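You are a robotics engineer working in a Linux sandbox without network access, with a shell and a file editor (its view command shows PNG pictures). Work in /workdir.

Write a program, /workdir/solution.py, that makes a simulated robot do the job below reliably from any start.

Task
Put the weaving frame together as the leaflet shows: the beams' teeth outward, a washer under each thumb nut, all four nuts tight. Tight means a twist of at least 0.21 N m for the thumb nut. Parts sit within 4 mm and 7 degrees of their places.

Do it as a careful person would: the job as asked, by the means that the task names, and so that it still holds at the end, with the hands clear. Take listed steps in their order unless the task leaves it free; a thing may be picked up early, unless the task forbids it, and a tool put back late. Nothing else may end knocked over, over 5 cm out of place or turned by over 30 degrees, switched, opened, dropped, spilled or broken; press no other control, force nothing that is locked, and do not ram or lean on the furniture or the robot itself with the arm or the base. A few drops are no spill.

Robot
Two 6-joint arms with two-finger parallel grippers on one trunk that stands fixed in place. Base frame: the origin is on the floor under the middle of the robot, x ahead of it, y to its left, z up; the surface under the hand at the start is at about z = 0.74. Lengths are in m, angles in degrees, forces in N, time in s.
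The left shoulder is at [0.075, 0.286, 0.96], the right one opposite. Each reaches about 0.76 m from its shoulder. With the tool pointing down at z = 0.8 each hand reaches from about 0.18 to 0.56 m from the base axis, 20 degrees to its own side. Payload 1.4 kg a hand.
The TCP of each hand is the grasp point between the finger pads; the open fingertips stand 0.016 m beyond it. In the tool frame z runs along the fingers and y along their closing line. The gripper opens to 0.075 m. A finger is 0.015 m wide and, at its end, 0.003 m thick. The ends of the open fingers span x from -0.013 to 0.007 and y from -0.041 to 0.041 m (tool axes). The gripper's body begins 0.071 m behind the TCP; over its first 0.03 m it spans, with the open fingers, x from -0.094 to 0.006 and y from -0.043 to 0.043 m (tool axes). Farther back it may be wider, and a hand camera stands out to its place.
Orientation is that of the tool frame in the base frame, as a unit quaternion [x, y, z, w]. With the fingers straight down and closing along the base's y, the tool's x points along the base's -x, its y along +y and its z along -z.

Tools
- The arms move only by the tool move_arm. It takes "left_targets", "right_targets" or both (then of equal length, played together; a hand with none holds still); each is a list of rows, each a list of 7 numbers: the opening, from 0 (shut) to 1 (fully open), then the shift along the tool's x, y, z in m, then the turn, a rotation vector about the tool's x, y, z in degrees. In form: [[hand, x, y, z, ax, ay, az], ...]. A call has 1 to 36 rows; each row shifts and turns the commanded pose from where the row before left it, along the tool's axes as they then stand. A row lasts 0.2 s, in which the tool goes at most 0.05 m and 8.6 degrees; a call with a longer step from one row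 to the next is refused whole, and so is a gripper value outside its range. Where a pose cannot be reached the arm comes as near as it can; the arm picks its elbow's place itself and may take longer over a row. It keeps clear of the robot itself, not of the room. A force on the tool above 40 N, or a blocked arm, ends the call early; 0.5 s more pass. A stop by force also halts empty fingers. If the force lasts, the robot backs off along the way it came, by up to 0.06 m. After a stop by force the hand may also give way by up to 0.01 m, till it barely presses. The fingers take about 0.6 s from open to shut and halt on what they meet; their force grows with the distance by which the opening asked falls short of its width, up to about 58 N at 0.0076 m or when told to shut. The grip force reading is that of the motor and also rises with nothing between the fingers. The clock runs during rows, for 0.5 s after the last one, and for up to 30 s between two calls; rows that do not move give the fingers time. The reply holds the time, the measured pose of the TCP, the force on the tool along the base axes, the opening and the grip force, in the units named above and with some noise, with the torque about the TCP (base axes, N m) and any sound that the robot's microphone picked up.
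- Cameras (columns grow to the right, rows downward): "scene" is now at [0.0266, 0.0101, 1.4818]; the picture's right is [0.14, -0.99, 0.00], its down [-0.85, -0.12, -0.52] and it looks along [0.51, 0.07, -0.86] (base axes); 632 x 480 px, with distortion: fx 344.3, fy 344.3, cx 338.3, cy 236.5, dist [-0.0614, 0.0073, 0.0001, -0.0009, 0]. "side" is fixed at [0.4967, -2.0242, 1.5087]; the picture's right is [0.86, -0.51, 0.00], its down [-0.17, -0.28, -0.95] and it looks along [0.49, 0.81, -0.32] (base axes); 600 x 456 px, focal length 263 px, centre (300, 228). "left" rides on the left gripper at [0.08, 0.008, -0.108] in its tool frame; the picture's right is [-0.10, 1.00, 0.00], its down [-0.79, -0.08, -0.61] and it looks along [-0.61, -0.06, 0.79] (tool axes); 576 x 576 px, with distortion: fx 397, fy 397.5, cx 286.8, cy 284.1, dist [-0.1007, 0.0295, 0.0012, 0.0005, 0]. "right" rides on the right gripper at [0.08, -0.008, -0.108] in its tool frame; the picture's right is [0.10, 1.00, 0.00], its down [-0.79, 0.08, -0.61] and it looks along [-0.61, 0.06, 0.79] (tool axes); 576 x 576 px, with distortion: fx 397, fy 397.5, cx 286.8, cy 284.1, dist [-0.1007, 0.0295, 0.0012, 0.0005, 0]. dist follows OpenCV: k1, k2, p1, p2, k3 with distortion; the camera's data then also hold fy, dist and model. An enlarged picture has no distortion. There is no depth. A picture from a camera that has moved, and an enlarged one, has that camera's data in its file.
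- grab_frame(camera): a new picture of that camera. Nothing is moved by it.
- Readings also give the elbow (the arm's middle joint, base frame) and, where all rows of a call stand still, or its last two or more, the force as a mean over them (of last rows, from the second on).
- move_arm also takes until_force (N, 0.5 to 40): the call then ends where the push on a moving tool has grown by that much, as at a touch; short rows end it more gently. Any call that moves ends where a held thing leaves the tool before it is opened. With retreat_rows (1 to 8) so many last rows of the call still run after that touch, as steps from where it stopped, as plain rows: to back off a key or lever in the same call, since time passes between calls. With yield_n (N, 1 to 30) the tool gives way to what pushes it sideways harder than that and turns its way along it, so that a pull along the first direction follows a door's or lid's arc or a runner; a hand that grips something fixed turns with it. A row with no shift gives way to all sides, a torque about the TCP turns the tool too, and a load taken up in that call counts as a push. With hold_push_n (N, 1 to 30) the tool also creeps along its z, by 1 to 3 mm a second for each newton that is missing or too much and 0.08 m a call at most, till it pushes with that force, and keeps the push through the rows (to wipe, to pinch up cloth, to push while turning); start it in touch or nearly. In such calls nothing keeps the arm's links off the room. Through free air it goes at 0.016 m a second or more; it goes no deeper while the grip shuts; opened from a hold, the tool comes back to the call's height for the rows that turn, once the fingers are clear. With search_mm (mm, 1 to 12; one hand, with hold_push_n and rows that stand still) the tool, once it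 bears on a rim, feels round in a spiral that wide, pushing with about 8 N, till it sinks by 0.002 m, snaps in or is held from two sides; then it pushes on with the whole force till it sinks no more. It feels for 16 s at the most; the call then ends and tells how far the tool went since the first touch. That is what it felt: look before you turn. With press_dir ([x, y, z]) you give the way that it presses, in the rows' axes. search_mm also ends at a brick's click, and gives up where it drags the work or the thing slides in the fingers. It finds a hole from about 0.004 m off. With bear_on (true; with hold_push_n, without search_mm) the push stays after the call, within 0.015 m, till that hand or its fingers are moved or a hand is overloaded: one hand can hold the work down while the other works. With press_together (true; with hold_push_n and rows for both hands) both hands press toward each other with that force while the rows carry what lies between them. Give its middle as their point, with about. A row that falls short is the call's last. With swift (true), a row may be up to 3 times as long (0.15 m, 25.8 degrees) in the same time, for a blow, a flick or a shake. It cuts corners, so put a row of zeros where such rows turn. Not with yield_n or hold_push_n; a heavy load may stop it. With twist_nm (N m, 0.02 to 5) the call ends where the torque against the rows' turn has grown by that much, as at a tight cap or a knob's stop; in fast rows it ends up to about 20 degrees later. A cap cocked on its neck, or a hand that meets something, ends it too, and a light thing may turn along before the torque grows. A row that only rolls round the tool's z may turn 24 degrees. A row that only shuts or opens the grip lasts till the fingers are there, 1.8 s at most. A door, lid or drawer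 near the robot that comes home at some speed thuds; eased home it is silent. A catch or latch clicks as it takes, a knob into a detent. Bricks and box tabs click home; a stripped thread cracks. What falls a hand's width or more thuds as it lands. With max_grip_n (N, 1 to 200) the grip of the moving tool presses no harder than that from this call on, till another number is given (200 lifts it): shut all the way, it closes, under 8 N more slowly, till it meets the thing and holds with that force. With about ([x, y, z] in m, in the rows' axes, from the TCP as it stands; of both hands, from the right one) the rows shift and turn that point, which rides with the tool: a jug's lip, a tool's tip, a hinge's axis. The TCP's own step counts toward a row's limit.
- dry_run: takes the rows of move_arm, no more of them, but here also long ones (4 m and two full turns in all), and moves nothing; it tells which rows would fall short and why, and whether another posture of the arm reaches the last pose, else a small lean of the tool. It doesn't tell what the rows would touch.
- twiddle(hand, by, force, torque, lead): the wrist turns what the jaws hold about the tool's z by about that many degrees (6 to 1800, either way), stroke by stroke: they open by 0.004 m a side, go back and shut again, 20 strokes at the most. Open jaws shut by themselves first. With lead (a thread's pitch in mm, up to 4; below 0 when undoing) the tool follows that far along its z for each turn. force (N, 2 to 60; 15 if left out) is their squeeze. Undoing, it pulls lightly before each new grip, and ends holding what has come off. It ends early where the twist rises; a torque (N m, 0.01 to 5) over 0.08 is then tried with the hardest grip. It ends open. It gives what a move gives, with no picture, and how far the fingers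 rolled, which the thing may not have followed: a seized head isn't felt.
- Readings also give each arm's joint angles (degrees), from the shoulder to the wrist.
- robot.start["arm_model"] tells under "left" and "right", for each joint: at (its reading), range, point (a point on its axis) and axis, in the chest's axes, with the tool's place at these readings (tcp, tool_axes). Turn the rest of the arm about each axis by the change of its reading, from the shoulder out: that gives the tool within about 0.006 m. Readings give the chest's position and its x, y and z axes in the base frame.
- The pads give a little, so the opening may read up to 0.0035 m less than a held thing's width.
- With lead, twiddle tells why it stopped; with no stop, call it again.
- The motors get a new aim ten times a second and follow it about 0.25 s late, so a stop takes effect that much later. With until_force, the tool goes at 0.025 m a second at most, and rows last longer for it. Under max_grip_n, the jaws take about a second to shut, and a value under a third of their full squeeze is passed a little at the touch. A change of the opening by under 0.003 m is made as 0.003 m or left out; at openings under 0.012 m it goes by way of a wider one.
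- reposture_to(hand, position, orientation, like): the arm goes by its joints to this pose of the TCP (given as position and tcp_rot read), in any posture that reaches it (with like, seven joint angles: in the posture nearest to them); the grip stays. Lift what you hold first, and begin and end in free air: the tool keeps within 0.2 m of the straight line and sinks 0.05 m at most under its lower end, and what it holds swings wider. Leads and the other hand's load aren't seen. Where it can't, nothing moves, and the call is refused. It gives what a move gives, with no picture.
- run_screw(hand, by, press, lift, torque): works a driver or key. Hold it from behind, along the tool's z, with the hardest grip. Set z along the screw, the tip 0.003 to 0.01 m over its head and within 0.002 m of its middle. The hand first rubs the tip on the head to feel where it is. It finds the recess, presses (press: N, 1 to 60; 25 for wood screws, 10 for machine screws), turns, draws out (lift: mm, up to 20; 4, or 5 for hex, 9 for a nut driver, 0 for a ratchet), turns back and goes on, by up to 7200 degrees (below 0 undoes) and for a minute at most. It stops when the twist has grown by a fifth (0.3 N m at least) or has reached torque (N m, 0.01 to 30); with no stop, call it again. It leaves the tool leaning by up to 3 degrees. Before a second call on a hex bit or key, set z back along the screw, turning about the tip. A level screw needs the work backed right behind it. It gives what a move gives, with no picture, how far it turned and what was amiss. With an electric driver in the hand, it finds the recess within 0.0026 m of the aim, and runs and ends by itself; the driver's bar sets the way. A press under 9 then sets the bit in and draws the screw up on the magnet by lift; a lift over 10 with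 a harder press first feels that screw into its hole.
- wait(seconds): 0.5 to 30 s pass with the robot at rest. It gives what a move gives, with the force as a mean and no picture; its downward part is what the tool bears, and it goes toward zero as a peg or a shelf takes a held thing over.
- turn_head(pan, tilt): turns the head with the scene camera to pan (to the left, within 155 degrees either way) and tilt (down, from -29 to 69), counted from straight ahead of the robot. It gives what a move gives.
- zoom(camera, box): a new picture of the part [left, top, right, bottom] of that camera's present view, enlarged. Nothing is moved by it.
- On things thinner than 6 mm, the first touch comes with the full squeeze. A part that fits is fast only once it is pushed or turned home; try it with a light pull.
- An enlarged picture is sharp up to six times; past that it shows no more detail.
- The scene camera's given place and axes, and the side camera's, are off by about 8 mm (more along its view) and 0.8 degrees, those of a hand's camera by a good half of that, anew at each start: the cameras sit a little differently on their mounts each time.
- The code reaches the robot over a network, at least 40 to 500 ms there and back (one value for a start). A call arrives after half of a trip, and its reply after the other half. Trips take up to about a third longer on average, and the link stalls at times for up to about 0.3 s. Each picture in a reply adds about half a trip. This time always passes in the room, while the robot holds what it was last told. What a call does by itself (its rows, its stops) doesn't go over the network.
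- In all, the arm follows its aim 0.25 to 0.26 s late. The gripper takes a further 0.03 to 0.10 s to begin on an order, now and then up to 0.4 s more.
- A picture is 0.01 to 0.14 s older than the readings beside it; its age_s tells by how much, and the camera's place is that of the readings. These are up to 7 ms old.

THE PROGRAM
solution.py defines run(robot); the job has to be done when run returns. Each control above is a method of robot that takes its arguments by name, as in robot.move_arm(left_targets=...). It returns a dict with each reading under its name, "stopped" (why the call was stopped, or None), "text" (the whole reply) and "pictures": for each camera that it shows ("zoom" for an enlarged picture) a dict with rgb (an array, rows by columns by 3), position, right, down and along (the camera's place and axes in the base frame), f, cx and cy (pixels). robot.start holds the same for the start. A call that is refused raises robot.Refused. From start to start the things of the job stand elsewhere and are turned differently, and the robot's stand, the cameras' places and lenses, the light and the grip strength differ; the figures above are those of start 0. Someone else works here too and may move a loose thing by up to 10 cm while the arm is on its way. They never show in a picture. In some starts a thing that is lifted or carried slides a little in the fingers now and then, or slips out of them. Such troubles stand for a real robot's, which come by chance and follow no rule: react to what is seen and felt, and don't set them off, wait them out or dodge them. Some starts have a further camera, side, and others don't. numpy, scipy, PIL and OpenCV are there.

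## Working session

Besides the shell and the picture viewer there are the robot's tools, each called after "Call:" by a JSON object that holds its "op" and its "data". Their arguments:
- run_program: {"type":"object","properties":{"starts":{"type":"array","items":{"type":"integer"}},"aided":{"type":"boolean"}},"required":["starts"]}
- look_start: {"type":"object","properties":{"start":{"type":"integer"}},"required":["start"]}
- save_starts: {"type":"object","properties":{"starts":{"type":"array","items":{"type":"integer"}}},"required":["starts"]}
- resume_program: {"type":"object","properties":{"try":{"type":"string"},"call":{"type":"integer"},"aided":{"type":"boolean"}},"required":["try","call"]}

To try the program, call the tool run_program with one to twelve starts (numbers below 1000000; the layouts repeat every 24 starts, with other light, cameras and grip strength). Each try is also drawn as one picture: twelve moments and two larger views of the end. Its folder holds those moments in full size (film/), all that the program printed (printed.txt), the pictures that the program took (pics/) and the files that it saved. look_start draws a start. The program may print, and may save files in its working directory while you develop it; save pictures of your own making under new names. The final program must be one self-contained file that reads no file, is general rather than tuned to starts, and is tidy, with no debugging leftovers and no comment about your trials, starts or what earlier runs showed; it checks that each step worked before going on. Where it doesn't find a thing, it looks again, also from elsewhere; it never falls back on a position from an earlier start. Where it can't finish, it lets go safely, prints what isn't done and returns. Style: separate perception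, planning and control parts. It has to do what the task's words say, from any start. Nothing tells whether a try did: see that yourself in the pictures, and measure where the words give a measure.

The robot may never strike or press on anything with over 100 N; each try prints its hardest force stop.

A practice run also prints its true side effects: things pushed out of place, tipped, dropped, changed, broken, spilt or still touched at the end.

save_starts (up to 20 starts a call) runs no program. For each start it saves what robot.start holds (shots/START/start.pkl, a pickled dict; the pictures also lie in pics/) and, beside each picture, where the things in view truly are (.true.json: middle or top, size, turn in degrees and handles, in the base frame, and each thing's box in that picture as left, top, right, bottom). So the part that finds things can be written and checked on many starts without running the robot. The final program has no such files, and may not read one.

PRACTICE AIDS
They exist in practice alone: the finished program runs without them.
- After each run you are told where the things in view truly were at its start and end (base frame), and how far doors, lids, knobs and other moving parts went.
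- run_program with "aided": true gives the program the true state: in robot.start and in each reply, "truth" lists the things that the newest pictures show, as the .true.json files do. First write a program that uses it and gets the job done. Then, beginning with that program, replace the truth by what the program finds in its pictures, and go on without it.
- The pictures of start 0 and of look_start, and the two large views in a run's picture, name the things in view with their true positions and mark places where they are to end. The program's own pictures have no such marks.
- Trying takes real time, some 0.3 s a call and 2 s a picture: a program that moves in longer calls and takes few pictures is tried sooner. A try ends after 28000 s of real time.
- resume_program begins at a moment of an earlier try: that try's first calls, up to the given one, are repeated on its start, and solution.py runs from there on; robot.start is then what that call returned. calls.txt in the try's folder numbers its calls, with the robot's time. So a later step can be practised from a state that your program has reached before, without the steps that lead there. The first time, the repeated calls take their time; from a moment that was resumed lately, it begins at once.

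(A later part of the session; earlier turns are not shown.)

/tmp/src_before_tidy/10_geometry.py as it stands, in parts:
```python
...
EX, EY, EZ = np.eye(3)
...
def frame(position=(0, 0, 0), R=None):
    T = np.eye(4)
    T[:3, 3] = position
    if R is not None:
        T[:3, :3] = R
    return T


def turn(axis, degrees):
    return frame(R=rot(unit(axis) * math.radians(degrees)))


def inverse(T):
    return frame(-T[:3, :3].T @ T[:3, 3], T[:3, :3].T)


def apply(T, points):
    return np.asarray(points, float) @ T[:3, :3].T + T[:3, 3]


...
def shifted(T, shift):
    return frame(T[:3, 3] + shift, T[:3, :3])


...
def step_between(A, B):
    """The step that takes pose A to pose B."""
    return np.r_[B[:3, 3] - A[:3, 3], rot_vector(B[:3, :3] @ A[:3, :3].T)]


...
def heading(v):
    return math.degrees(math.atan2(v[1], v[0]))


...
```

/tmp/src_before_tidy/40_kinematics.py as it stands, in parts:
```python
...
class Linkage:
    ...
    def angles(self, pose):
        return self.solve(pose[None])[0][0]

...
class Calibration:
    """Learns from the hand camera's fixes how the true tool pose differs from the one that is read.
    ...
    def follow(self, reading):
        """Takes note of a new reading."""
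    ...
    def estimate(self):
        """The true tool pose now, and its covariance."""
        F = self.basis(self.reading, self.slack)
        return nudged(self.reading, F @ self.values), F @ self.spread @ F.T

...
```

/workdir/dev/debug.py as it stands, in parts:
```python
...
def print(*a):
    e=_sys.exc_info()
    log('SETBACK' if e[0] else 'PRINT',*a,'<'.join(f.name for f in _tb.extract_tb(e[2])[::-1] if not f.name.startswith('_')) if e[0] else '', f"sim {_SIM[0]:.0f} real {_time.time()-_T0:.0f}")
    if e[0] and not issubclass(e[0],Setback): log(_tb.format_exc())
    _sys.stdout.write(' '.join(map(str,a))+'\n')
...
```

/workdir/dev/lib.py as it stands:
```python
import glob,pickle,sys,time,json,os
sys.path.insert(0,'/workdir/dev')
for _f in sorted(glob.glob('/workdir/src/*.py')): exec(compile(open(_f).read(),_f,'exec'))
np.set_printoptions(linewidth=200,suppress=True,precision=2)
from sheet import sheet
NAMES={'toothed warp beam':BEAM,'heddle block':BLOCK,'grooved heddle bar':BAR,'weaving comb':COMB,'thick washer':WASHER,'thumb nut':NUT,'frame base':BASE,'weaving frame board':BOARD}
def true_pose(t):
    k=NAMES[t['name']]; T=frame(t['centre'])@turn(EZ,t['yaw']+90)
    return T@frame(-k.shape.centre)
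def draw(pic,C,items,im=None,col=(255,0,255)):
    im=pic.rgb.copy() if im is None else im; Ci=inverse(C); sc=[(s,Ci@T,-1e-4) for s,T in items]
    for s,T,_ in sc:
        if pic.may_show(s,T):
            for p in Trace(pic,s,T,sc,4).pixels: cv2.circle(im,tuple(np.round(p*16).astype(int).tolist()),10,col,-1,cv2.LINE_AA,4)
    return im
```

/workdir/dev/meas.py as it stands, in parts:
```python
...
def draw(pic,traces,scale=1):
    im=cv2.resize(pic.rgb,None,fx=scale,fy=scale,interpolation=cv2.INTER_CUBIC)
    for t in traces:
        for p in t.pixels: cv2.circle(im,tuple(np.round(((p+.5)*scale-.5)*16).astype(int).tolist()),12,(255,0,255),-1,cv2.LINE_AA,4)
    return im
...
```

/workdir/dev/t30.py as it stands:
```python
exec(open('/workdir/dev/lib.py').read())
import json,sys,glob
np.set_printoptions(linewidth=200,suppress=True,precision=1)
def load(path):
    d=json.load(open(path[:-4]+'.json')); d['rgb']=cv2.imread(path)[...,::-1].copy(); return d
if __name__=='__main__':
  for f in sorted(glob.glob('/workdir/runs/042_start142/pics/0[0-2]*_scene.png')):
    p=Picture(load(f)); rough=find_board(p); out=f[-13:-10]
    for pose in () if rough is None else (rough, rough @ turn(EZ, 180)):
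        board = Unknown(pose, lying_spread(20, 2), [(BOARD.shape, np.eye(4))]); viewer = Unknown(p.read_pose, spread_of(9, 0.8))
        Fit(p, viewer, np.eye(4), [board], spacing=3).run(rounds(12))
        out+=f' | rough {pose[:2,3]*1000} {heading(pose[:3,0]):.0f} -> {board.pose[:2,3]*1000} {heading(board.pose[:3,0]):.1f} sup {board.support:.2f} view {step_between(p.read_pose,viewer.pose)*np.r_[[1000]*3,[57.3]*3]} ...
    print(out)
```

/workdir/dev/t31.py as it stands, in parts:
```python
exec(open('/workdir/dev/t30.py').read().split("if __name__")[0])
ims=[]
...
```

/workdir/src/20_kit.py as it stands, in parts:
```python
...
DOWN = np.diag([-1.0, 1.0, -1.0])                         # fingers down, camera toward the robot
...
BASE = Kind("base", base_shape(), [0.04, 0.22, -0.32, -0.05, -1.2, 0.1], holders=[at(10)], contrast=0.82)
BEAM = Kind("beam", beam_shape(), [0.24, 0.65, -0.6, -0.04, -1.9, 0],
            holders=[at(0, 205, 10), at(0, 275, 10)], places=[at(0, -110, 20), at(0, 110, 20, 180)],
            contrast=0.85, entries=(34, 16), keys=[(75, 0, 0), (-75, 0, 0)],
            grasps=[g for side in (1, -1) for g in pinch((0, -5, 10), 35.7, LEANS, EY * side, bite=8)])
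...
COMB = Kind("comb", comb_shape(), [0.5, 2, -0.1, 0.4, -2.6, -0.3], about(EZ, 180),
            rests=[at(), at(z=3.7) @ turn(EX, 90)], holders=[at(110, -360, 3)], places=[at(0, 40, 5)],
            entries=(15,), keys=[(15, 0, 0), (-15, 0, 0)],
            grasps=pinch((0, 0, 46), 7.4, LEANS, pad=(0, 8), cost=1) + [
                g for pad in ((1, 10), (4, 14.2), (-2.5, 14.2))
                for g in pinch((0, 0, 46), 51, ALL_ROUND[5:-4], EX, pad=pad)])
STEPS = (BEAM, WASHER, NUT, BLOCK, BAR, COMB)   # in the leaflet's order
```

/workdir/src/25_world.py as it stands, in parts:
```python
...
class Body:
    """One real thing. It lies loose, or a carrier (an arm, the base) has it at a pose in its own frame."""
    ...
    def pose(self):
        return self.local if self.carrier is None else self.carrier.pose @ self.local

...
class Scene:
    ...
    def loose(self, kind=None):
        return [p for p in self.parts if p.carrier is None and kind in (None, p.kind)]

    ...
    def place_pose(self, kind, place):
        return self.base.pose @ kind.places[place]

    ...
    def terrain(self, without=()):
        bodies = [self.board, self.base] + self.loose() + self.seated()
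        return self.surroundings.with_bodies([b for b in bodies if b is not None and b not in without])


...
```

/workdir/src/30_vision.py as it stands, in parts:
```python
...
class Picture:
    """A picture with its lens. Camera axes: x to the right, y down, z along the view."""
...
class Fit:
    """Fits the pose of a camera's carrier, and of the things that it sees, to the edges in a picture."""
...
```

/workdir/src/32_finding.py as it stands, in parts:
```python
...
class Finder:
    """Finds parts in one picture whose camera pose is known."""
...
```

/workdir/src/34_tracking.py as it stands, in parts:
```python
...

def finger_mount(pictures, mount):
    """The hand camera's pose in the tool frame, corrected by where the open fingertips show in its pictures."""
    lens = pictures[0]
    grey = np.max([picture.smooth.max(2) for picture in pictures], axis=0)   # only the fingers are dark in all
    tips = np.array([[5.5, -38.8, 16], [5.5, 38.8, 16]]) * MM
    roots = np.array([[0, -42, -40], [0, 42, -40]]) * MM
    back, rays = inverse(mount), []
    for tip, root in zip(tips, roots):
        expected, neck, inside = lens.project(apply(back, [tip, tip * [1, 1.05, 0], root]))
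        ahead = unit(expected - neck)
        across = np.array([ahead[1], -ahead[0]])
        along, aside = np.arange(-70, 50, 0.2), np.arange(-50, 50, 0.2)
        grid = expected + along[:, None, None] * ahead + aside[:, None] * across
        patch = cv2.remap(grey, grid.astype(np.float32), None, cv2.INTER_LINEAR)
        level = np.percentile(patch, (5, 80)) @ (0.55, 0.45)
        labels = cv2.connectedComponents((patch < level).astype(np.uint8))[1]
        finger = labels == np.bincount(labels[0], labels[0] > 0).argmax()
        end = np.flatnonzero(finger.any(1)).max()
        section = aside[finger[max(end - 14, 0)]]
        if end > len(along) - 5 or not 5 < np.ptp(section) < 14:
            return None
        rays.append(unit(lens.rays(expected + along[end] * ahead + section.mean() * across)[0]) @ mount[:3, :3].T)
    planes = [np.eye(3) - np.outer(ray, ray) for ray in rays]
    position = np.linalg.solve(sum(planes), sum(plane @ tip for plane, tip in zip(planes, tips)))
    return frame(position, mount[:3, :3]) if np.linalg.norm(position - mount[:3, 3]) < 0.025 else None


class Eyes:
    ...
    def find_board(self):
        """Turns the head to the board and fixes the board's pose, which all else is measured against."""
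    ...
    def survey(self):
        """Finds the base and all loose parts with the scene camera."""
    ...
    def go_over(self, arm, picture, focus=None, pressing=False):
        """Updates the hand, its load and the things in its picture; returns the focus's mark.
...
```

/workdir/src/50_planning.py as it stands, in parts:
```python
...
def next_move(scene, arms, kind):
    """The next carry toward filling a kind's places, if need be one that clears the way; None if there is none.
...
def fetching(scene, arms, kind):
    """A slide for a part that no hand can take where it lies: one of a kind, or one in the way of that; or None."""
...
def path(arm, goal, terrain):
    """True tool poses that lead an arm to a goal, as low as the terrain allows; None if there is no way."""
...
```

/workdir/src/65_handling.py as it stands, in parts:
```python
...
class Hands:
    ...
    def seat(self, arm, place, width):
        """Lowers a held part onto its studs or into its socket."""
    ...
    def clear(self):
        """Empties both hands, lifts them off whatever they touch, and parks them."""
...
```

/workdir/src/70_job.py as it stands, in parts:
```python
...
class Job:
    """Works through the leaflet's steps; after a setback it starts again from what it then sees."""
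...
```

```bash
cd /workdir && cat > dev/picsreplay.py <<'P'
# replays a clean run's saved pictures: exec, then job=make('042_start142',142)
exec(open('/workdir/dev/t30.py').read().split("if __name__")[0])
class Pics:
    class Refused(Exception): pass
    def __init__(s,run,start):
        s.start=pickle.load(open(f'/workdir/shots/{start}/start.pkl','rb'))
        s.files=sorted(glob.glob(f'/workdir/runs/{run}/pics/*.png'),key=lambda f:int(os.path.basename(f).split('_')[0])); s.files=[f for f in s.files if not os.path.basename(f).startswith('000')]; s.i=0
    def seek(s,n): s.i=[int(os.path.basename(f).split('_')[0]) for f in s.files].index(n)
    def grab_frame(s,camera,**k):
        f=s.files[s.i]; s.i+=1; assert camera in f,(camera,f); return {'pictures':{camera:load(f)}}
    def zoom(s,**k): return s.grab_frame('zoom')
    def turn_head(s,**k): pass
    def shot(s,arm,n):
        s.seek(n); p=Picture(s.grab_frame(arm.side)['pictures'][arm.side]); return p.read_pose@inverse(arm.mount0),p
def make(run,start):
    job=Job(Pics(run,start))
    for a in job.arms: a.mount0=a.mount.copy()
    return job
def parked(arm):
    side=1 if arm.side=='left' else -1
    arm.reading=frame((0.12,0.51*side,1.0),turn(EZ,60*side)[:3,:3]@DOWN); arm.calibration.follow(arm.reading)
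U=np.r_[[1000]*3,[57.3]*3]
P
cat > dev/t32.py <<'P'
exec(open('/workdir/dev/picsreplay.py').read())
job=make('042_start142',142); r=job.robot; e=job.eyes; sc=job.scene
for a in job.arms: parked(a)
r.seek(22); e.find_board(); print('board',sc.board.pose[:2,3]*1000,heading(sc.board.pose[:3,0]))
e.survey(); print([(p.kind.name,(p.middle*1000).round().tolist()) for p in sc.parts][:4],sc.base.middle*1000)
_run=Fit.run; LAST=[None]
def run2(s,sch): _run(s,sch); LAST.append(s); return s
Fit.run=run2
ims=[]
for side,ns in ((0,(39,41,44,47,49)),(1,(55,57,60,63,65)),(1,(113,116,118,120,123))):
    arm=job.arms[side]; arm.calibration=Calibration(arm.linkage); arm.opening=0.075
    shots=[r.shot(arm,n) for n in ns]
    m=finger_mount([p for _,p in shots],arm.mount); print(arm.side,'mount',(m[:3,3]-arm.mount0[:3,3])*1000); arm.mount=m
    for rd,p in shots:
        arm.calibration.follow(rd); LAST.clear(); pre=arm.calibration.estimate()[0]
        try: e.go_over(arm,p); msg=''
        except Setback as s: msg=str(s)
        f=max(LAST,key=lambda f:f.viewer.support)
        print('  off reading',step_between(rd,f.viewer.pose)*U,'off est',step_between(pre,f.viewer.pose)*U,f'sup {f.viewer.support:.2f} n {f.viewer.count:.0f}',msg)
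        if side: ims.append(cv2.resize(draw(p,f.viewer.pose@arm.mount,[(b.kind.shape,b.pose) for b in [sc.board,sc.base]+sc.loose()]),(300,300),interpolation=cv2.INTER_AREA))
    parked(arm)
cv2.imwrite('/workdir/pics/s.png',np.concatenate([np.concatenate(ims[:5],1),np.concatenate(ims[5:],1)])[...,::-1])
P
OMP_NUM_THREADS=1 python3 dev/t32.py
```

```text
board [472.2 232.9] 0.4826975326827369
[('beam', [471.0, 433.0, 767.0]), ('beam', [470.0, 503.0, 767.0]), ('comb', [585.0, -126.0, 789.0]), ('block', [584.0, -36.0, 776.0])] [482.3 232.8 775.5]
left mount [-5.4 -1.2  7.9]
  off reading [11.2  4.7 -0.3 -1.9  2.3  1.1] off est [14.7  6.   4.7 -1.5  1.3  1.1] sup 0.53 n 929 
  off reading [10.5  9.6 -6.8 -1.2  3.   0.8] off est [ 0.6  4.  -5.1  0.1 -0.   0. ] sup 0.54 n 886 
  off reading [ 9.7  4.  -5.  -2.3  2.4  1.2] off est [-0.7  0.6 -0.6  0.1  0.2  0.4] sup 0.54 n 884 
  off reading [12.8  7.6  0.2 -1.7  2.2  1.6] off est [ 1.1  0.4 -0.1 -0.1 -0.1 -0.1] sup 0.57 n 790 
  off reading [10.5  6.9 -8.3 -1.6  2.9  0.8] off est [ 0.4  0.5 -0.5  0.  -0.1  0.1] sup 0.56 n 988 
right mount [  4.6  -4.6 -11.9]
  off reading [13.8  9.9 -1.9  1.   0.3 -0.6] off est [18.2 14.   7.1  2.2 -0.9 -0.6] sup 0.58 n 1076 
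  off reading [13.3  8.9 -3.5  1.   0.8 -0.4] off est [0.4 0.7 1.4 0.1 0.3 0.3] sup 0.68 n 1076 
  off reading [15.1  9.8 -2.   0.7 -0.1 -0.8] off est [ 1.   0.2  0.3 -0.4 -0.  -0.2] sup 0.60 n 753 
  off reading [12.4  9.6 -3.3  1.1  0.9 -0.6] off est [-1.1 -0.2 -0.5 -0.   0.2  0.1] sup 0.64 n 801 
  off reading [13.1 10.3 -2.2  1.   0.4 -0.3] off est [ 0.6  0.5  0.7  0.1 -0.   0. ] sup 0.64 n 963 
right mount [  4.6  -4.5 -11.9]
  off reading [13.7  9.7 -1.7  1.   0.4 -0.5] off est [18.2 13.8  7.3  2.1 -0.9 -0.6] sup 0.53 n 1075 
  off reading [12.9  9.5 -4.3  1.   0.9 -0.4] off est [0.1 1.4 0.3 0.1 0.3 0.3] sup 0.61 n 1051 
  off reading [14.5 10.5 -1.7  0.7 -0.1 -0.7] off est [ 0.4  1.1  0.8 -0.3 -0.  -0.1] sup 0.60 n 752 
  off reading [13.   9.2 -3.4  1.1  0.9 -0.7] off est [-0.2 -1.  -0.3 -0.   0.2 -0. ] sup 0.66 n 777 
  off reading [12.7 10.5 -2.7  0.9  0.5 -0.3] off est [ 0.6  0.6  0.4 -0.  -0.1  0. ] sup 0.56 n 937 
```

View /workdir/pics/s.png

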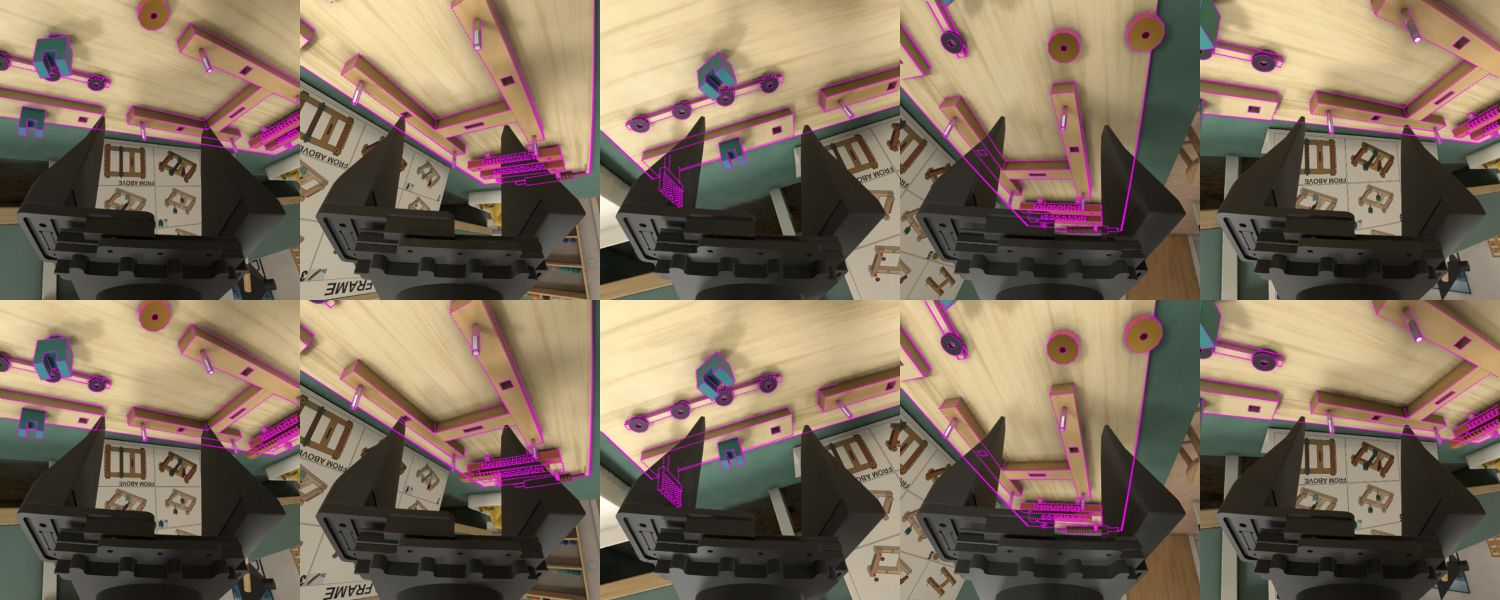

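```bash
cd /workdir && cat > dev/t33.py <<'P'
exec(open('/workdir/dev/picsreplay.py').read())
job=make('042_start142',142); r=job.robot; e=job.eyes; sc=job.scene
for a in job.arms: parked(a)
r.seek(22); e.find_board(); e.survey()
_run=Fit.run; LAST=[None]
def run2(s,sch): _run(s,sch); LAST.append(s); return s
Fit.run=run2
ims=[]
def calib(side,ns,show=False):
    arm=job.arms[side]; arm.calibration=Calibration(arm.linkage); arm.opening=0.075
    shots=[r.shot(arm,n) for n in ns]
    arm.mount=finger_mount([p for _,p in shots],arm.mount)
    for rd,p in shots:
        arm.calibration.follow(rd); LAST.clear(); pre=arm.calibration.estimate()[0]
        try: e.go_over(arm,p); msg=''
        except Setback as s: msg=str(s)
        f=max(LAST,key=lambda f:f.viewer.support)
        if show:
            print('  off reading',step_between(rd,f.viewer.pose)*U,'off est',step_between(pre,f.viewer.pose)*U,f'sup {f.viewer.support:.2f} n {f.viewer.count:.0f}',msg)
            ims.append(cv2.resize(draw(p,f.viewer.pose@arm.mount,[(b.kind.shape,b.pose) for b in [sc.board,sc.base]+sc.loose()]),(300,300),interpolation=cv2.INTER_AREA))
    parked(arm)
calib(0,(39,41,44,47,49)); calib(1,(55,57,60,63,65))
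r.seek(84); t=time.time(); e.survey(); print(time.time()-t,[(p.kind.name,(p.middle*1000).round().tolist(),p.level) for p in sc.parts],sc.base.middle*1000)
calib(0,(99,101,103,106,108),1); calib(1,(113,116,118,120,123),1)
cv2.imwrite('/workdir/pics/s.png',np.concatenate([np.concatenate(ims[:5],1),np.concatenate(ims[5:],1)])[...,::-1])
P
OMP_NUM_THREADS=1 python3 dev/t33.py
```

```text
37.0456600189209 [('beam', [471.0, 433.0, 767.0], True), ('beam', [503.0, 447.0, 767.0], True), ('comb', [585.0, -126.0, 789.0], True), ('block', [584.0, -36.0, 776.0], True), ('block', [469.0, -22.0, 772.0], True), ('bar', [422.0, 618.0, 760.0], True), ('nut', [336.0, -110.0, 756.0], True), ('nut', [329.0, 54.0, 756.0], True), ('nut', [389.0, -162.0, 756.0], True), ('nut', [400.0, 56.0, 756.0], True), ('washer', [510.0, -22.0, 759.0], True), ('washer', [510.0, -76.0, 759.0], True), ('washer', [509.0, 33.0, 759.0], True), ('washer', [510.0, -131.0, 759.0], True)] [482.3 232.9 775.4]
  off reading [11.5  4.1 -0.9 -1.9  2.3  1.2] off est [15.1  5.4  4.1 -1.5  1.3  1.3] sup 0.34 n 921 
  off reading [10.8 10.3 -6.5 -1.   3.2  1.2] off est [ 0.6  5.3 -4.4  0.2  0.1  0.2] sup 0.35 n 924 
  off reading [ 9.9  3.6 -5.  -2.2  2.5  1.3] off est [-0.7  0.5 -0.   0.1  0.2  0.3] sup 0.28 n 847 
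  off reading [13.2  6.5 -0.3 -1.6  2.3  1.4] off est [ 1.  -0.8 -0.7 -0.1 -0.1 -0.3] sup 0.44 n 713 
  off reading [10.6  7.7 -8.1 -1.6  3.   0.9] off est [ 0.7  1.6 -0.1 -0.1 -0.2  0. ] sup 0.34 n 954 
  off reading [ 2.3  9.6 -2.1  1.3 -5.5 -0.6] off est [ 6.8 13.8  6.9  2.4 -6.8 -0.5] sup 0.19 n 1086 the right hand's picture does not match the scene
  off reading [13.1  9.3 -4.3  0.9  0.9 -0.4] off est [15.9 14.6  6.4  2.3 -0.2 -0.3] sup 0.62 n 1050 
  off reading [14.7 10.6 -1.8  0.7  0.  -0.7] off est [ 1.2  0.4  0.4 -0.7 -0.3 -0.3] sup 0.59 n 755 
  off reading [13.1  9.2 -3.4  1.1  0.9 -0.7] off est [-0.3 -1.4 -0.4  0.   0.1 -0. ] sup 0.65 n 799 
  off reading [12.9 10.5 -2.7  0.9  0.5 -0.3] off est [ 0.6  0.4  0.5  0.  -0.1 -0. ] sup 0.54 n 969 
```

View /workdir/pics/s.png

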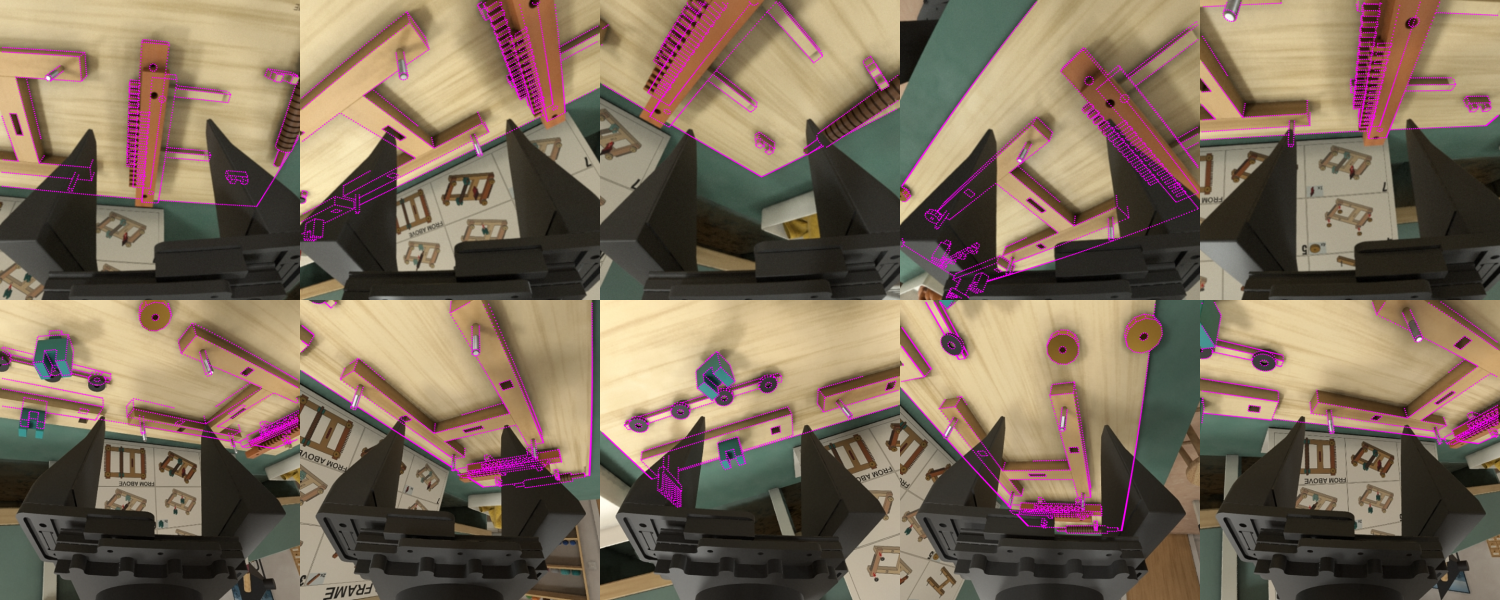

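```bash
cd /workdir && cat src/32_finding.py | sed -n 1,12p; sed -n 46,260p src/32_finding.py; ls runs/042_start143/pics | grep png | sed 's/.png//' | sort -n | grep -v zoom | tail -75 | tr '\n' ' '
```

```text
# ======================================================================================
# Perception: finding the board and the parts
# ======================================================================================
SURE, LIKELY, STILL_THERE, FAINT = 0.85, 0.6, 0.45, 0.33   # marks of a fit


def level_grid(T, half_x, half_y, cell):
    """Points of the plane z = 0 of a frame, as an array (x, y, 3)."""
    x, y = np.meshgrid(np.arange(-half_x, half_x + 1e-9, cell), np.arange(-half_y, half_y + 1e-9, cell), indexing="ij")
    return apply(T, np.stack([x, y, 0 * x], -1))


def mark_of(part, kind, picture):
    """How well a fitted part agrees with the picture in edges and colour: about 1 if it is really there."""
    if part.count < 10 or not len(part.rim):
        return 0.0
    colour = picture.likeness(picture.colours(part.rim[None]), kind.colours).mean()
    return float(part.support * (0.6 + 0.8 * colour) / kind.contrast)


def bar_flanks(picture, T, screens, ends=False):
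    """How much of the bar's colour shows just inside its outline and just outside: all round, or at its ends alone."""
    trace = Trace(picture, BAR.shape, T, screens + [(BAR.shape, T, -0.1 * MM)], 2)
    if not trace.outline.any():
        return np.zeros(2)
    sweep = picture.project(apply(T @ at(1), trace.local)) - trace.pixels
    weights = (np.abs((sweep * trace.normals).sum(1)) if ends else trace.weight)[trace.outline]
    colours = picture.colours(np.array([trace.beside(-2.5), trace.beside(3)]))
    return picture.likeness(colours, BAR.colours) @ weights / (weights.sum() + 10 * ends)


def bar_slide(picture, T, screens, choices, ends=False):
    """The slide along its axis with which the bar's colour fills its outline clearly better: grooves mislead edges."""
    fillings = {x: bar_flanks(picture, T @ at(x), screens, ends) @ (1, -1) + 0.05 * (x == 0) for x in choices}
    best = max(fillings, key=fillings.get)
    return at(best if fillings[best] > 0.62 * ends else 0)


def attitudes(kind, any_tilt):
    """Rotations to try for a part: the ways it can lie, at all headings, or else all tilts."""
    if not any_tilt:
        step = min(15.0, math.degrees(5 * MM / kind.shape.radius))
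        return [(turn(EZ, yaw) @ rest)[:3, :3] for rest in kind.rests for yaw in kind.headings(rest, step)]
    small = kind.shape.radius < 0.05
    tilts = np.arange(18, 91 if kind is WASHER else 180, 18) if small else (9, 18, 28)
    rolls = kind.headings(kind.rests[0], 30 if kind is NUT else 18 if small else 4)
    return [(turn((math.cos(a), math.sin(a), 0), tilt) @ turn(EZ, roll))[:3, :3] for tilt in tilts for roll in rolls
            for a in np.linspace(0, 2 * math.pi, 4 + int(16 * math.sin(math.radians(tilt))), endpoint=False)]


class Finder:
    """Finds parts in one picture whose camera pose is known."""

    def __init__(self, picture, camera, board, screens=(), least=LIKELY):
        self.picture, self.camera, self.board, self.screens = picture, camera, board, list(screens)
        self.least = least   # the lowest mark that counts as a find
        self.back = inverse(camera)
        ahead = picture.meets(camera, np.array([picture.width, picture.height]) / 2, BOARD_TOP)[0]
        scale = picture.focal[0] / apply(self.back, ahead)[2]
        self.relief = Relief(picture, max(1, int(round(1.3 * MM * scale))))
        self.cell = self.relief.step / scale
        self.scenery, self.grounds = [], []

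    def find(self, kind, wanted, known, guesses, doubted=()):
        """Up to `wanted` more parts of a kind; guesses are tried first, as (pose, lies flat, bonus on its mark).

        A part has to show more clearly at a doubted spot.
        """
        known, candidates, found = list(known), [], []
        self.take_in(known)
        likeness = self.picture.likeness(self.relief.small, kind.colours)

        def accept(least):
            for mark, body in sorted(candidates, key=lambda item: -item[0]):
                mark -= 0.25 * any(np.linalg.norm(body.middle - spot) < kind.shape.radius / 2 for spot in doubted)
                if mark > least and len(found) < wanted and not any(self.clash(body, other) for other in known + found):
                    found.append(body)
            self.take_in(known + found)

        for pose, level, bonus in guesses:
            mark, body = self.judge(kind, pose, level, 1.5)
            candidates += [(mark + bonus, body)] if level else [(mark - 0.1, body)] + self.settle(kind, body.pose)
        accept(SURE)
        for any_tilt in (False, True):
            tried = []
            while len(found) < wanted and len(tried) < wanted + (1 if any_tilt else 4):
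                fresh = [seed for seed in self.seeds(kind, found + known)
                         if all(np.linalg.norm(seed - old) > 8 * self.relief.step for old in tried)]
                if not fresh:
                    break
                tried.append(fresh[0])
                candidates += self.search(kind, fresh[0], likeness, any_tilt)
                accept(SURE)
        accept(self.least)
        return found

    def find_frame(self, pieces, near):
        """The best fit of the base with what is seated on it, as (shape, pose in its frame), flat and near a pose."""
        def fitted(pose, doubt):
            whole = Unknown(pose, lying_spread(8, 4), pieces)
            Fit(self.picture, Unknown(self.camera), np.eye(4), [whole], self.screens).run(rounds(doubt))
            return whole

        relief, shifts, rough = Relief(self.picture, 3 * self.relief.step), shifts_within(6), []
        for yaw, spot in itertools.product(range(-36, 37, 3), level_grid(np.eye(4), 0.12, 0.12, 0.04).reshape(-1, 3)):
            pose = shifted(near @ turn(EZ, yaw), spot)
            scores = relief.match([Trace(self.picture, shape, self.back @ pose @ local, [], 3 * relief.step)
                                   for shape, local in pieces if shape.radius > 0.1], shifts)
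            middle = self.picture.project(apply(self.back, pose[None, :3, 3]))
            moved = self.picture.meets(self.camera, middle + shifts[scores.argmax()] * relief.step, pose[2, 3])
            rough.append((scores.max(), frame(moved[0], pose[:3, :3])))
        fits = [fitted(near, 6)] + [fitted(pose, 14) for _, pose in sorted(rough, key=lambda item: -item[0])[:8]]
        return max(fits, key=lambda whole: whole.presence)

    def take_in(self, bodies):
        """Takes note of the known bodies: they hide things, and things lie on them, or under those that lean."""
        self.scenery = self.screens + [(b.kind.shape, self.back @ b.pose, -0.1 * MM) for b in [self.board] + bodies]
        lying = [body for body in bodies if body.level or body.place is not None]
        self.grounds = [Terrain().with_bodies([self.board] + some).grown(-Terrain.CELL) for some in (bodies, lying)]

    def clash(self, one, other):
        """Whether two bodies would be inside each other, or are one thing taken for two at different distances."""
        apart = one.middle - other.middle
        if one.kind is other.kind:
            aside = np.linalg.norm(np.cross(apart, unit(one.middle - self.camera[:3, 3])))
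            return np.linalg.norm(apart) < 0.015 or aside < 0.008
        return other.kind.shape.distance(apply(inverse(other.pose), one.middle[None]))[0] < -5 * MM

    def off_board(self, points):
        """How far points lie beyond the board's edges."""
        spots = apply(inverse(self.board.pose), points)[..., :2]
        return np.linalg.norm(np.maximum(np.abs(spots) - BOARD_HALF, 0), axis=-1)

    def seeds(self, kind, bodies):
        """Pixels where the kind's colour gathers on or near the board, away from the known bodies."""
        likeness = self.picture.likeness(self.relief.small, kind.colours[:1])
        free = np.ones(likeness.shape, np.uint8)
        for body in bodies:
            for solid in body.kind.shape.solids:
                outline = self.picture.project(apply(self.back @ body.pose, solid.corners)) / self.relief.step
                cv2.fillConvexPoly(free, cv2.convexHull(outline.astype(np.int32)), 0)
        radius = kind.shape.radius / self.cell
        mass = cv2.GaussianBlur(likeness * cv2.erode(free, np.ones((3, 3))), (0, 0), radius * 0.45)
        peaks = np.argwhere((mass == cv2.dilate(mass, np.ones((int(radius) | 1,) * 2))) & (mass > 0.06))
        if not len(peaks):
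            return []
        pixels = (peaks[:, ::-1] + 0.5) * self.relief.step
        off = self.off_board(self.picture.meets(self.camera, pixels, BOARD_TOP + 0.01))
        rank = mass[tuple(peaks.T)] / (1 + (off / 0.04) ** 2)
        return [pixels[i] for i in np.argsort(-rank) if off[i] < 0.16]

    def search(self, kind, seed, likeness, any_tilt):
        """The best few fits of a part near a pixel, as (mark, body)."""
        span = kind.shape.radius * 0.6 / self.cell + 3
        shifts = shifts_within(span, 1 if span < 14 else 2)
        middle = self.picture.meets(self.camera, seed, BOARD_TOP + 0.012)[0]
        rough = []
        for R in attitudes(kind, any_tilt):
            pose = frame(middle - R @ kind.shape.centre, R)
            trace = Trace(self.picture, kind.shape, self.back @ pose, [], (3 + span / 12) * self.relief.step)
            if trace.outline.sum() > 5:
                layers, weights = np.zeros(trace.outline.sum(), int), np.ones(trace.outline.sum())
                inner, outer = (self.relief.sums(likeness[None], layers, rim, weights, shifts)
                                for rim in (trace.beside(k * self.relief.step) for k in (-2, 3)))
                scores = self.relief.match([trace], shifts) + 0.25 * (inner - 0.5 * outer)
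                moved = self.picture.meets(self.camera, seed + shifts[scores.argmax()] * self.relief.step, middle[2])
                rough.append((scores.max(), shifted(pose, moved[0] - middle)))
        rough.sort(key=lambda item: -item[0])
        fitted = [self.refine(kind, pose, spread_of(4, 9), []) for _, pose in rough[:12 if any_tilt else 5]]
        for _, part in fitted[:3] if kind is BAR else ():
            slide = bar_slide(self.picture, self.back @ part.pose, self.screens, range(-72, 73, 3))
            fitted.append(self.refine(kind, part.pose @ slide, spread_of(4, 9), []))
        fitted.sort(key=lambda item: -item[0])
        return [result for _, unknown in fitted[:2] for result in self.settle(kind, unknown.pose)]

    def refine(self, kind, pose, spread, scenery):
        part = Unknown(pose, spread, [(kind.shape, np.eye(4))])
        Fit(self.picture, Unknown(self.camera), np.eye(4), [part], scenery, 3).run(rounds(6) * 2)
        T = self.back @ part.pose
        unhidden = part.count / max(Trace(self.picture, kind.shape, T, [], 3).weight.sum(), 1)
        pictured = self.picture.holds(self.picture.project(apply(T, kind.shape.corners))).mean()
        spill = bar_flanks(self.picture, T, self.screens)[1] if kind is BAR else 0.0
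        return mark_of(part, kind, self.picture) * min(1.0, 0.6 + 0.6 * unhidden, 0.4 + pictured) * (1 - spill), part

    def judge(self, kind, pose, level, leeway_mm):
        spread = lying_spread(leeway_mm, 3) if level else spread_of(leeway_mm, 4)
        mark, part = self.refine(kind, pose, spread, self.scenery)
        body = Body(kind, part.pose, level)
        if not level:
            sight = unit(body.middle - self.camera[:3, 3]) * 6 * MM
            body.spread[:3, :3] += np.outer(sight, sight)
        return mark, body

    def settle(self, kind, pose):
        """A part's fits when it is slid along the line of sight until it rests on something."""
        axis = EZ if kind.axis is None else kind.axis
        ups = np.array([(rest @ spin)[2, :3] for rest in kind.rests for spin in kind.spins])
        up = ups[(ups @ pose[2, :3]).argmax()]
        if kind.axis is not None and not axis @ EZ:
            up = unit(pose[2, :3] - axis * (pose[2, :3] @ axis))
        middle = apply(pose, kind.shape.centre)
        lean = angle_between(pose[:3, :3] @ up, EZ)
        tries = [(pose, False)] if lean > 2.5 else []
        if lean < 10:
            tries.append((turned_about(pose, middle, aligning(pose[:3, :3] @ up, EZ)), True))
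        results = []
        for pose, level in tries:
            under = Terrain.underside(kind.shape, pose)
            under = under[np.argsort(under[:, 2])][::max(1, len(under) // 600)]
            slides = unit(middle - self.camera[:3, 3]) * np.arange(-70, 40, 0.5)[:, None] * MM
            rests = {}
            for gaps in (ground.clearance(under + slides[:, None]) for ground in self.grounds):
                touching = np.flatnonzero((gaps[:-1] > 0) & (gaps[1:] <= 0) & (gaps[:-1] < 2 * MM))
                rests.update({i: shifted(pose, slides[i] - EZ * gaps[i]) for i in touching[-2:]})
            for rest in rests.values():
                mark, body = self.judge(kind, rest, level, 1)
                unpropped = not level and self.off_board(body.middle) > kind.shape.radius
                results.append((mark + 0.06 * level - 0.15 * unpropped, body))
        return results
700_right 705_right 707_right 710_right 713_right 721_scene 729_right 731_right 736_right 739_right 742_right 744_right 746_right 748_right 750_right 753_right 755_right 758_right 761_right 764_right 767_right 769_right 771_right 773_right 776_right 780_left 783_left 791_left 794_left 796_left 798_left 800_left 802_left 805_left 810_right 815_right 817_right 822_right 825_scene 833_right 838_right 840_right 842_right 845_scene 853_right 855_right 857_right 859_right 861_right 863_right 866_left 868_left 870_left 872_left 874_left 876_left 880_right 882_right 885_left 887_left 889_scene 897_left 899_left 901_left 903_left 905_left 908_right 910_right 912_right 914_right 916_right 920_scene 929_scene 938_scene 947_scene 
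```

```bash
cd /workdir && python3 - <<'P'
import cv2,numpy as np
d='runs/042_start143/pics/'
ims=[]
for n in ['810_right','815_right','817_right','822_right','833_right','838_right','840_right','842_right']:
    im=cv2.imread(d+n+'.png'); im=cv2.resize(im,(380,380),interpolation=cv2.INTER_AREA); cv2.putText(im,n,(4,16),0,0.6,(0,255,255),2); ims.append(im)
cv2.imwrite('pics/s.png',np.concatenate([np.concatenate(ims[:4],1),np.concatenate(ims[4:],1)]))
P
```

```text
(no output)
```

View /workdir/pics/s.png

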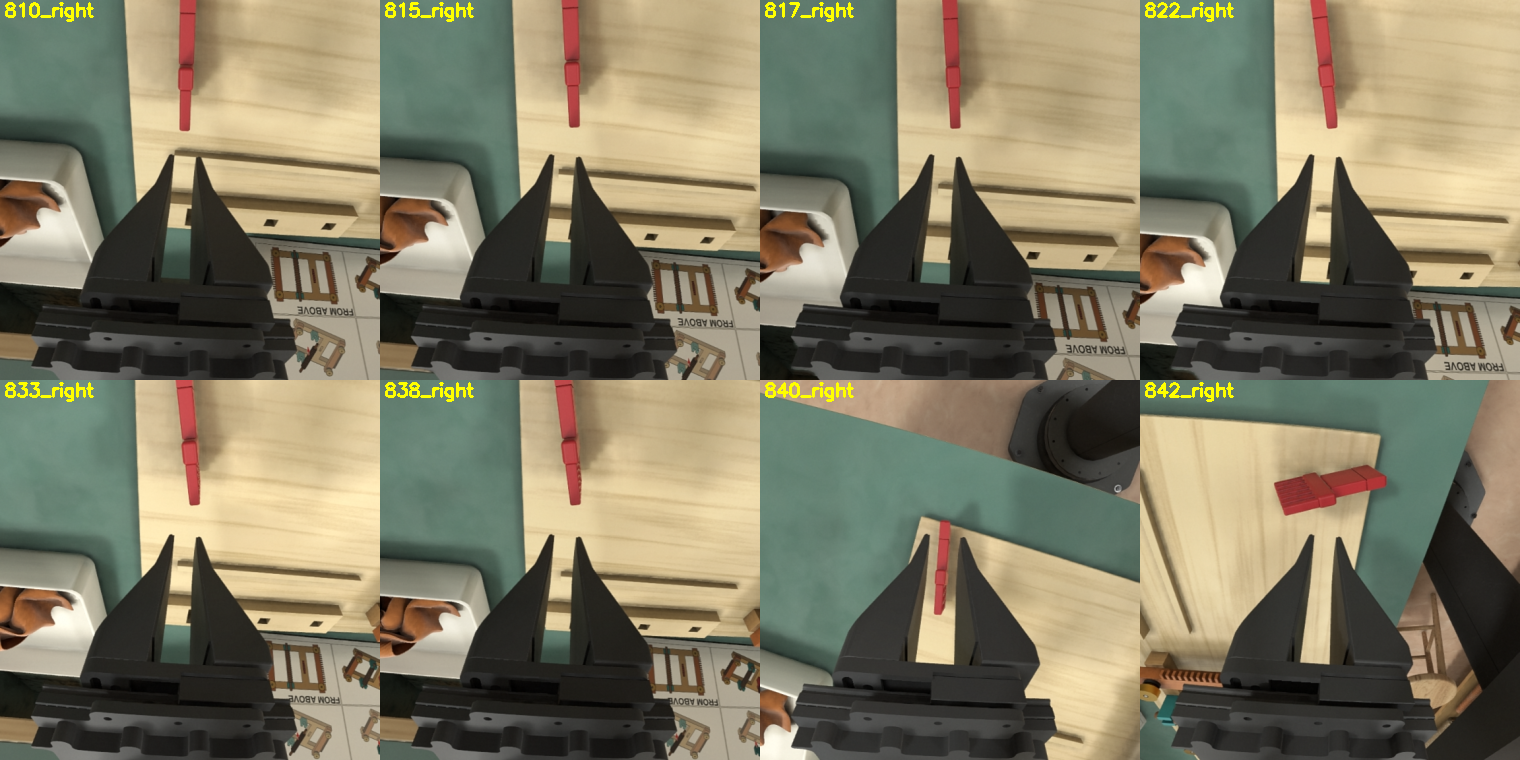

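```bash
cd /workdir && cat > /tmp/v.py <<'P'
exec(open('/workdir/dev/t30.py').read().split("if __name__")[0])
d='/workdir/runs/042_start143/pics/'
fs=sorted([f for f in glob.glob(d+'*_right.png')],key=lambda f:int(os.path.basename(f).split('_')[0]))
out=[]
for f in fs:
    j=json.load(open(f[:-4]+'.json')); C=frame(j['position'],np.c_[j['right'],j['down'],j['along']])
    s=apply(inverse(C),np.array([0.6,-0.3,0.79]))
    if s[2]>0.05 and np.abs(s[:2]/s[2]).max()<0.6 and s[2]<0.27: out.append(f)
print([os.path.basename(f)[:-10] for f in out])
out=[f for f in out if int(os.path.basename(f).split('_')[0])>280][:40]
ims=[]
for f in out:
    im=cv2.resize(cv2.imread(f)[:440],(190,145),interpolation=cv2.INTER_AREA); cv2.putText(im,os.path.basename(f)[:-10],(4,16),0,0.5,(0,255,255),2); ims.append(im)
ims+=[ims[0]*0]*(-len(ims)%8)
cv2.imwrite('/workdir/pics/s.png',np.concatenate([np.concatenate(ims[i:i+8],1) for i in range(0,len(ims),8)]))
P
OMP_NUM_THREADS=1 python3 /tmp/v.py
```

```text
['169', '172', '175', '178', '247', '249', '252', '255', '365', '372', '387', '389', '393', '396', '409', '411', '413', '416', '705', '707', '710', '713', '810', '815', '817', '822', '853', '880']
```

View /workdir/pics/s.png

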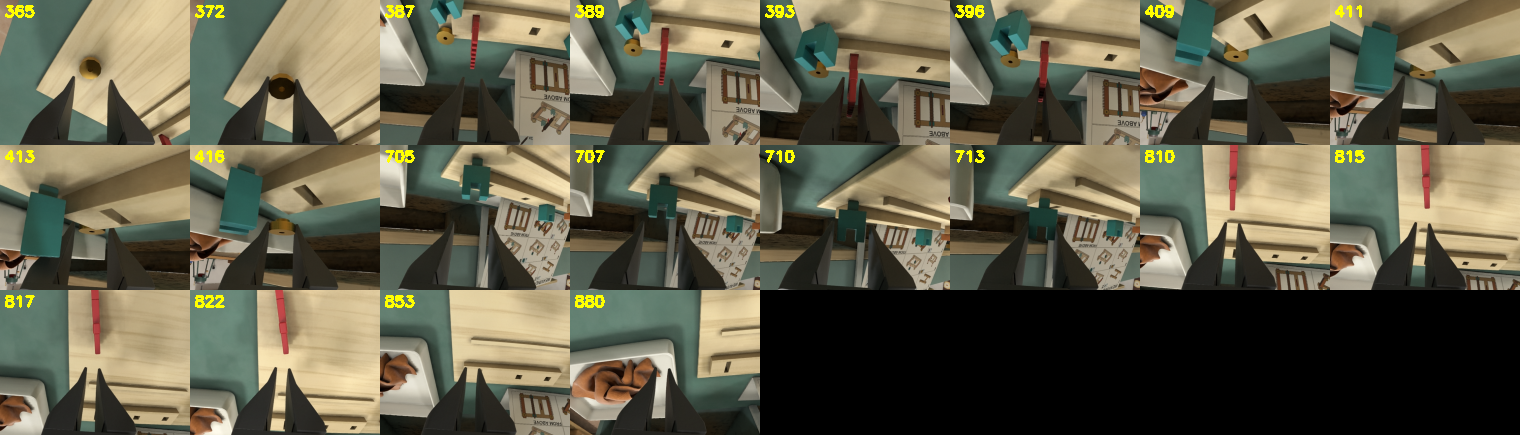

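```bash
cd /workdir && cat > dev/sheetpics.py <<'P'
# sheetpics.py RUN FROM TO [size]
import cv2,numpy as np,glob,os,sys
n=lambda f:int(os.path.basename(f).split('_')[0]); S=int(sys.argv[4]) if len(sys.argv)>4 else 300
fs=[f for f in sorted(glob.glob(f'/workdir/runs/{sys.argv[1]}/pics/*.png'),key=n) if int(sys.argv[2])<=n(f)<=int(sys.argv[3]) and 'zoom' not in f]
ims=[]
for f in fs:
    im=cv2.resize(cv2.imread(f),(S,S),interpolation=cv2.INTER_AREA); cv2.putText(im,os.path.basename(f)[:-4],(4,16),0,0.5,(0,255,255),2); ims.append(im)
c=1500//S; ims+=[ims[0]*0]*(-len(ims)%c)
cv2.imwrite('/workdir/pics/s.png',np.concatenate([np.concatenate(ims[i:i+c],1) for i in range(0,len(ims),c)]))
P
python3 dev/sheetpics.py 042_start143 396 408
```

```text
(no output)
```

View /workdir/pics/s.png

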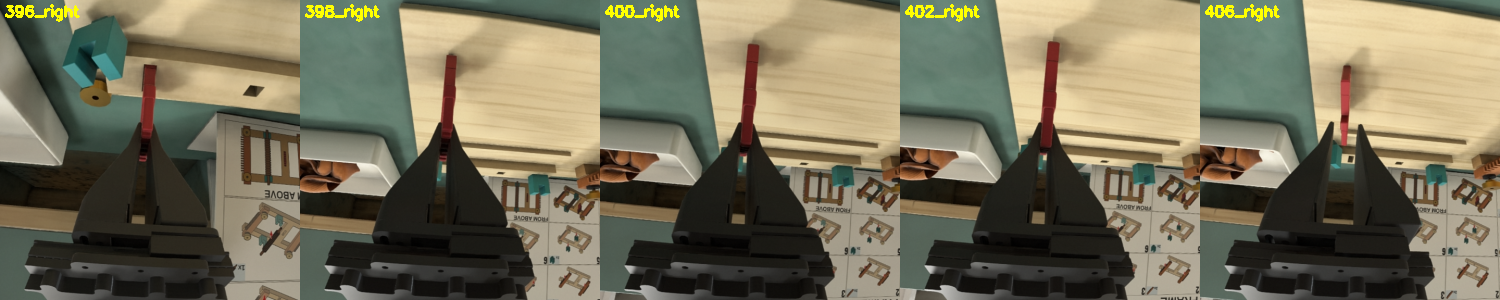

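```bash
cd /workdir && cat > dev/t34.py <<'P'
exec(open('/workdir/dev/picsreplay.py').read())
job=make('042_start143',143); r=job.robot; e=job.eyes; sc=job.scene
for a in job.arms: parked(a)
r.seek(int(os.path.basename(r.files[0]).split('_')[0])); e.find_board(); print('board',sc.board.pose[:2,3]*1000)
sc.base=Body(BASE,sc.board.pose@BASE.holders[0])
for k in STEPS[:-1]:
    for i in range(len(k.places)):
        b=Body(k,sc.place_pose(k,i)); sc.parts.append(b); sc.seat(b); b.tight=True
def calib(side,ns):
    arm=job.arms[side]; arm.calibration=Calibration(arm.linkage); arm.opening=0.075
    shots=[r.shot(arm,n) for n in ns]
    arm.mount=finger_mount([p for _,p in shots],arm.mount)
    for rd,p in shots: arm.calibration.follow(rd); e.go_over(arm,p)
    parked(arm)
r.seek(889); e.survey(); calib(0,(897,899,901,903,905)); calib(1,(908,910,912,914,916))
for n in (721,825,845,920):
    r.seek(n); e.survey()
    for p in sc.loose(): print(n,p.kind.name,p.middle*1000,p.level,p.pose[2,:3]*100)
    if n==721: c=sc.loose(COMB)
    m=next_move(sc,job.arms,COMB) or fetching(sc,job.arms,COMB)
    if isinstance(m,Move):
        g=m.part.pose@m.grasp; print('  move',m.arm.side,m.cost,m.place,'angles',m.arm.linkage.angles(g),'path',path(m.arm,shifted(g,EZ*0.05),sc.terrain()) is not None)
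    elif m: 
        g=m.part.pose@m.hook; print('  slide',m.arm.side,m.shift,m.arm.linkage.angles(g),'path',path(m.arm,shifted(g,EZ*0.035),sc.terrain()) is not None)
    else: print('  none')
pickle.dump((sc.surroundings.heights,),open('/tmp/h.pkl','wb'))
h=sc.terrain().heights; cv2.imwrite('/workdir/pics/s.png',np.clip((h-0.73)*1500,0,255).astype(np.uint8)[::-1,::-1][200:])
P
OMP_NUM_THREADS=1 python3 dev/t34.py
```

```text
board [511.7  67. ]
721 comb [ 451.3 -312.2  773.7] False [-95.6  -0.2  29.4]
721 block [ 621.5 -132.9  776. ] True [ -0.   0. 100.]
721 block [ 487.7 -253.5  759. ] True [-100.    0.    0.]
721 bar [485.6 481.7 759.7] True [ -0.   1. 100.]
  slide right [-0.  0.  0.] [-1.5 44.6 83.6 41.8  0.3 -1.5] path True
825 comb [ 408.5 -316.7  773.4] False [-95.7  -0.6  29.1]
  slide right [-0.  0.  0.] [-2.2 45.9 82.5 51.6 -0.  -2.2] path True
845 comb [ 387.7 -319.3  787.9] False [ 33.3 -48.5 -80.9]
  move right 18.439926025282148 None angles [-21.5  49.3  90.3  66.   17.2  72.5] path True
920 comb [ 386.8 -319.1  788.4] False [ 34.1 -48.3 -80.6]
  move right 18.645054325662937 None angles [-21.5  49.4  90.1  66.6  17.1  72.7] path True
```

```bash
cd /workdir && cat > dev/t35.py <<'P'
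exec(open('/workdir/dev/picsreplay.py').read())
job=make('042_start142',142); r=job.robot; e=job.eyes; sc=job.scene
for a in job.arms: parked(a)
r.seek(22); e.find_board(); e.survey()
_j=Finder.judge
def j2(s,kind,pose,level,lee):
    m,b=_j(s,kind,pose,level,lee)
    if kind is BEAM and len(sys.argv)>1 and m>0.45: print('  judge',b.middle*1000,f'{heading(b.pose[:3,0]):.0f}',level,f'{m:.2f}',len(s.scenery))
    return m,b
Finder.judge=j2
for n in (84,127,168):
    r.seek(n); t=time.time(); e.survey(); print(n,f'{time.time()-t:.0f}s',[((p.middle*1000).round().tolist(),p.level) for p in sc.loose(BEAM)],len(sc.parts))
    if len(sys.argv)>1: break
P
OMP_NUM_THREADS=1 python3 dev/t35.py v
```

```text
  judge [470.7 432.5 767. ] 1 True 0.54 2
  judge [470.7 432.5 767. ] 1 True 0.54 2
  judge [503.2 446.9 767. ] 1 True 0.54 2
  judge [503.2 446.9 767. ] 1 True 0.54 2
  judge [503.2 446.9 767. ] 1 True 0.54 2
  judge [503.2 446.9 767. ] 1 True 0.54 2
84 39s [([471.0, 433.0, 767.0], True), ([503.0, 447.0, 767.0], True)] 14
```

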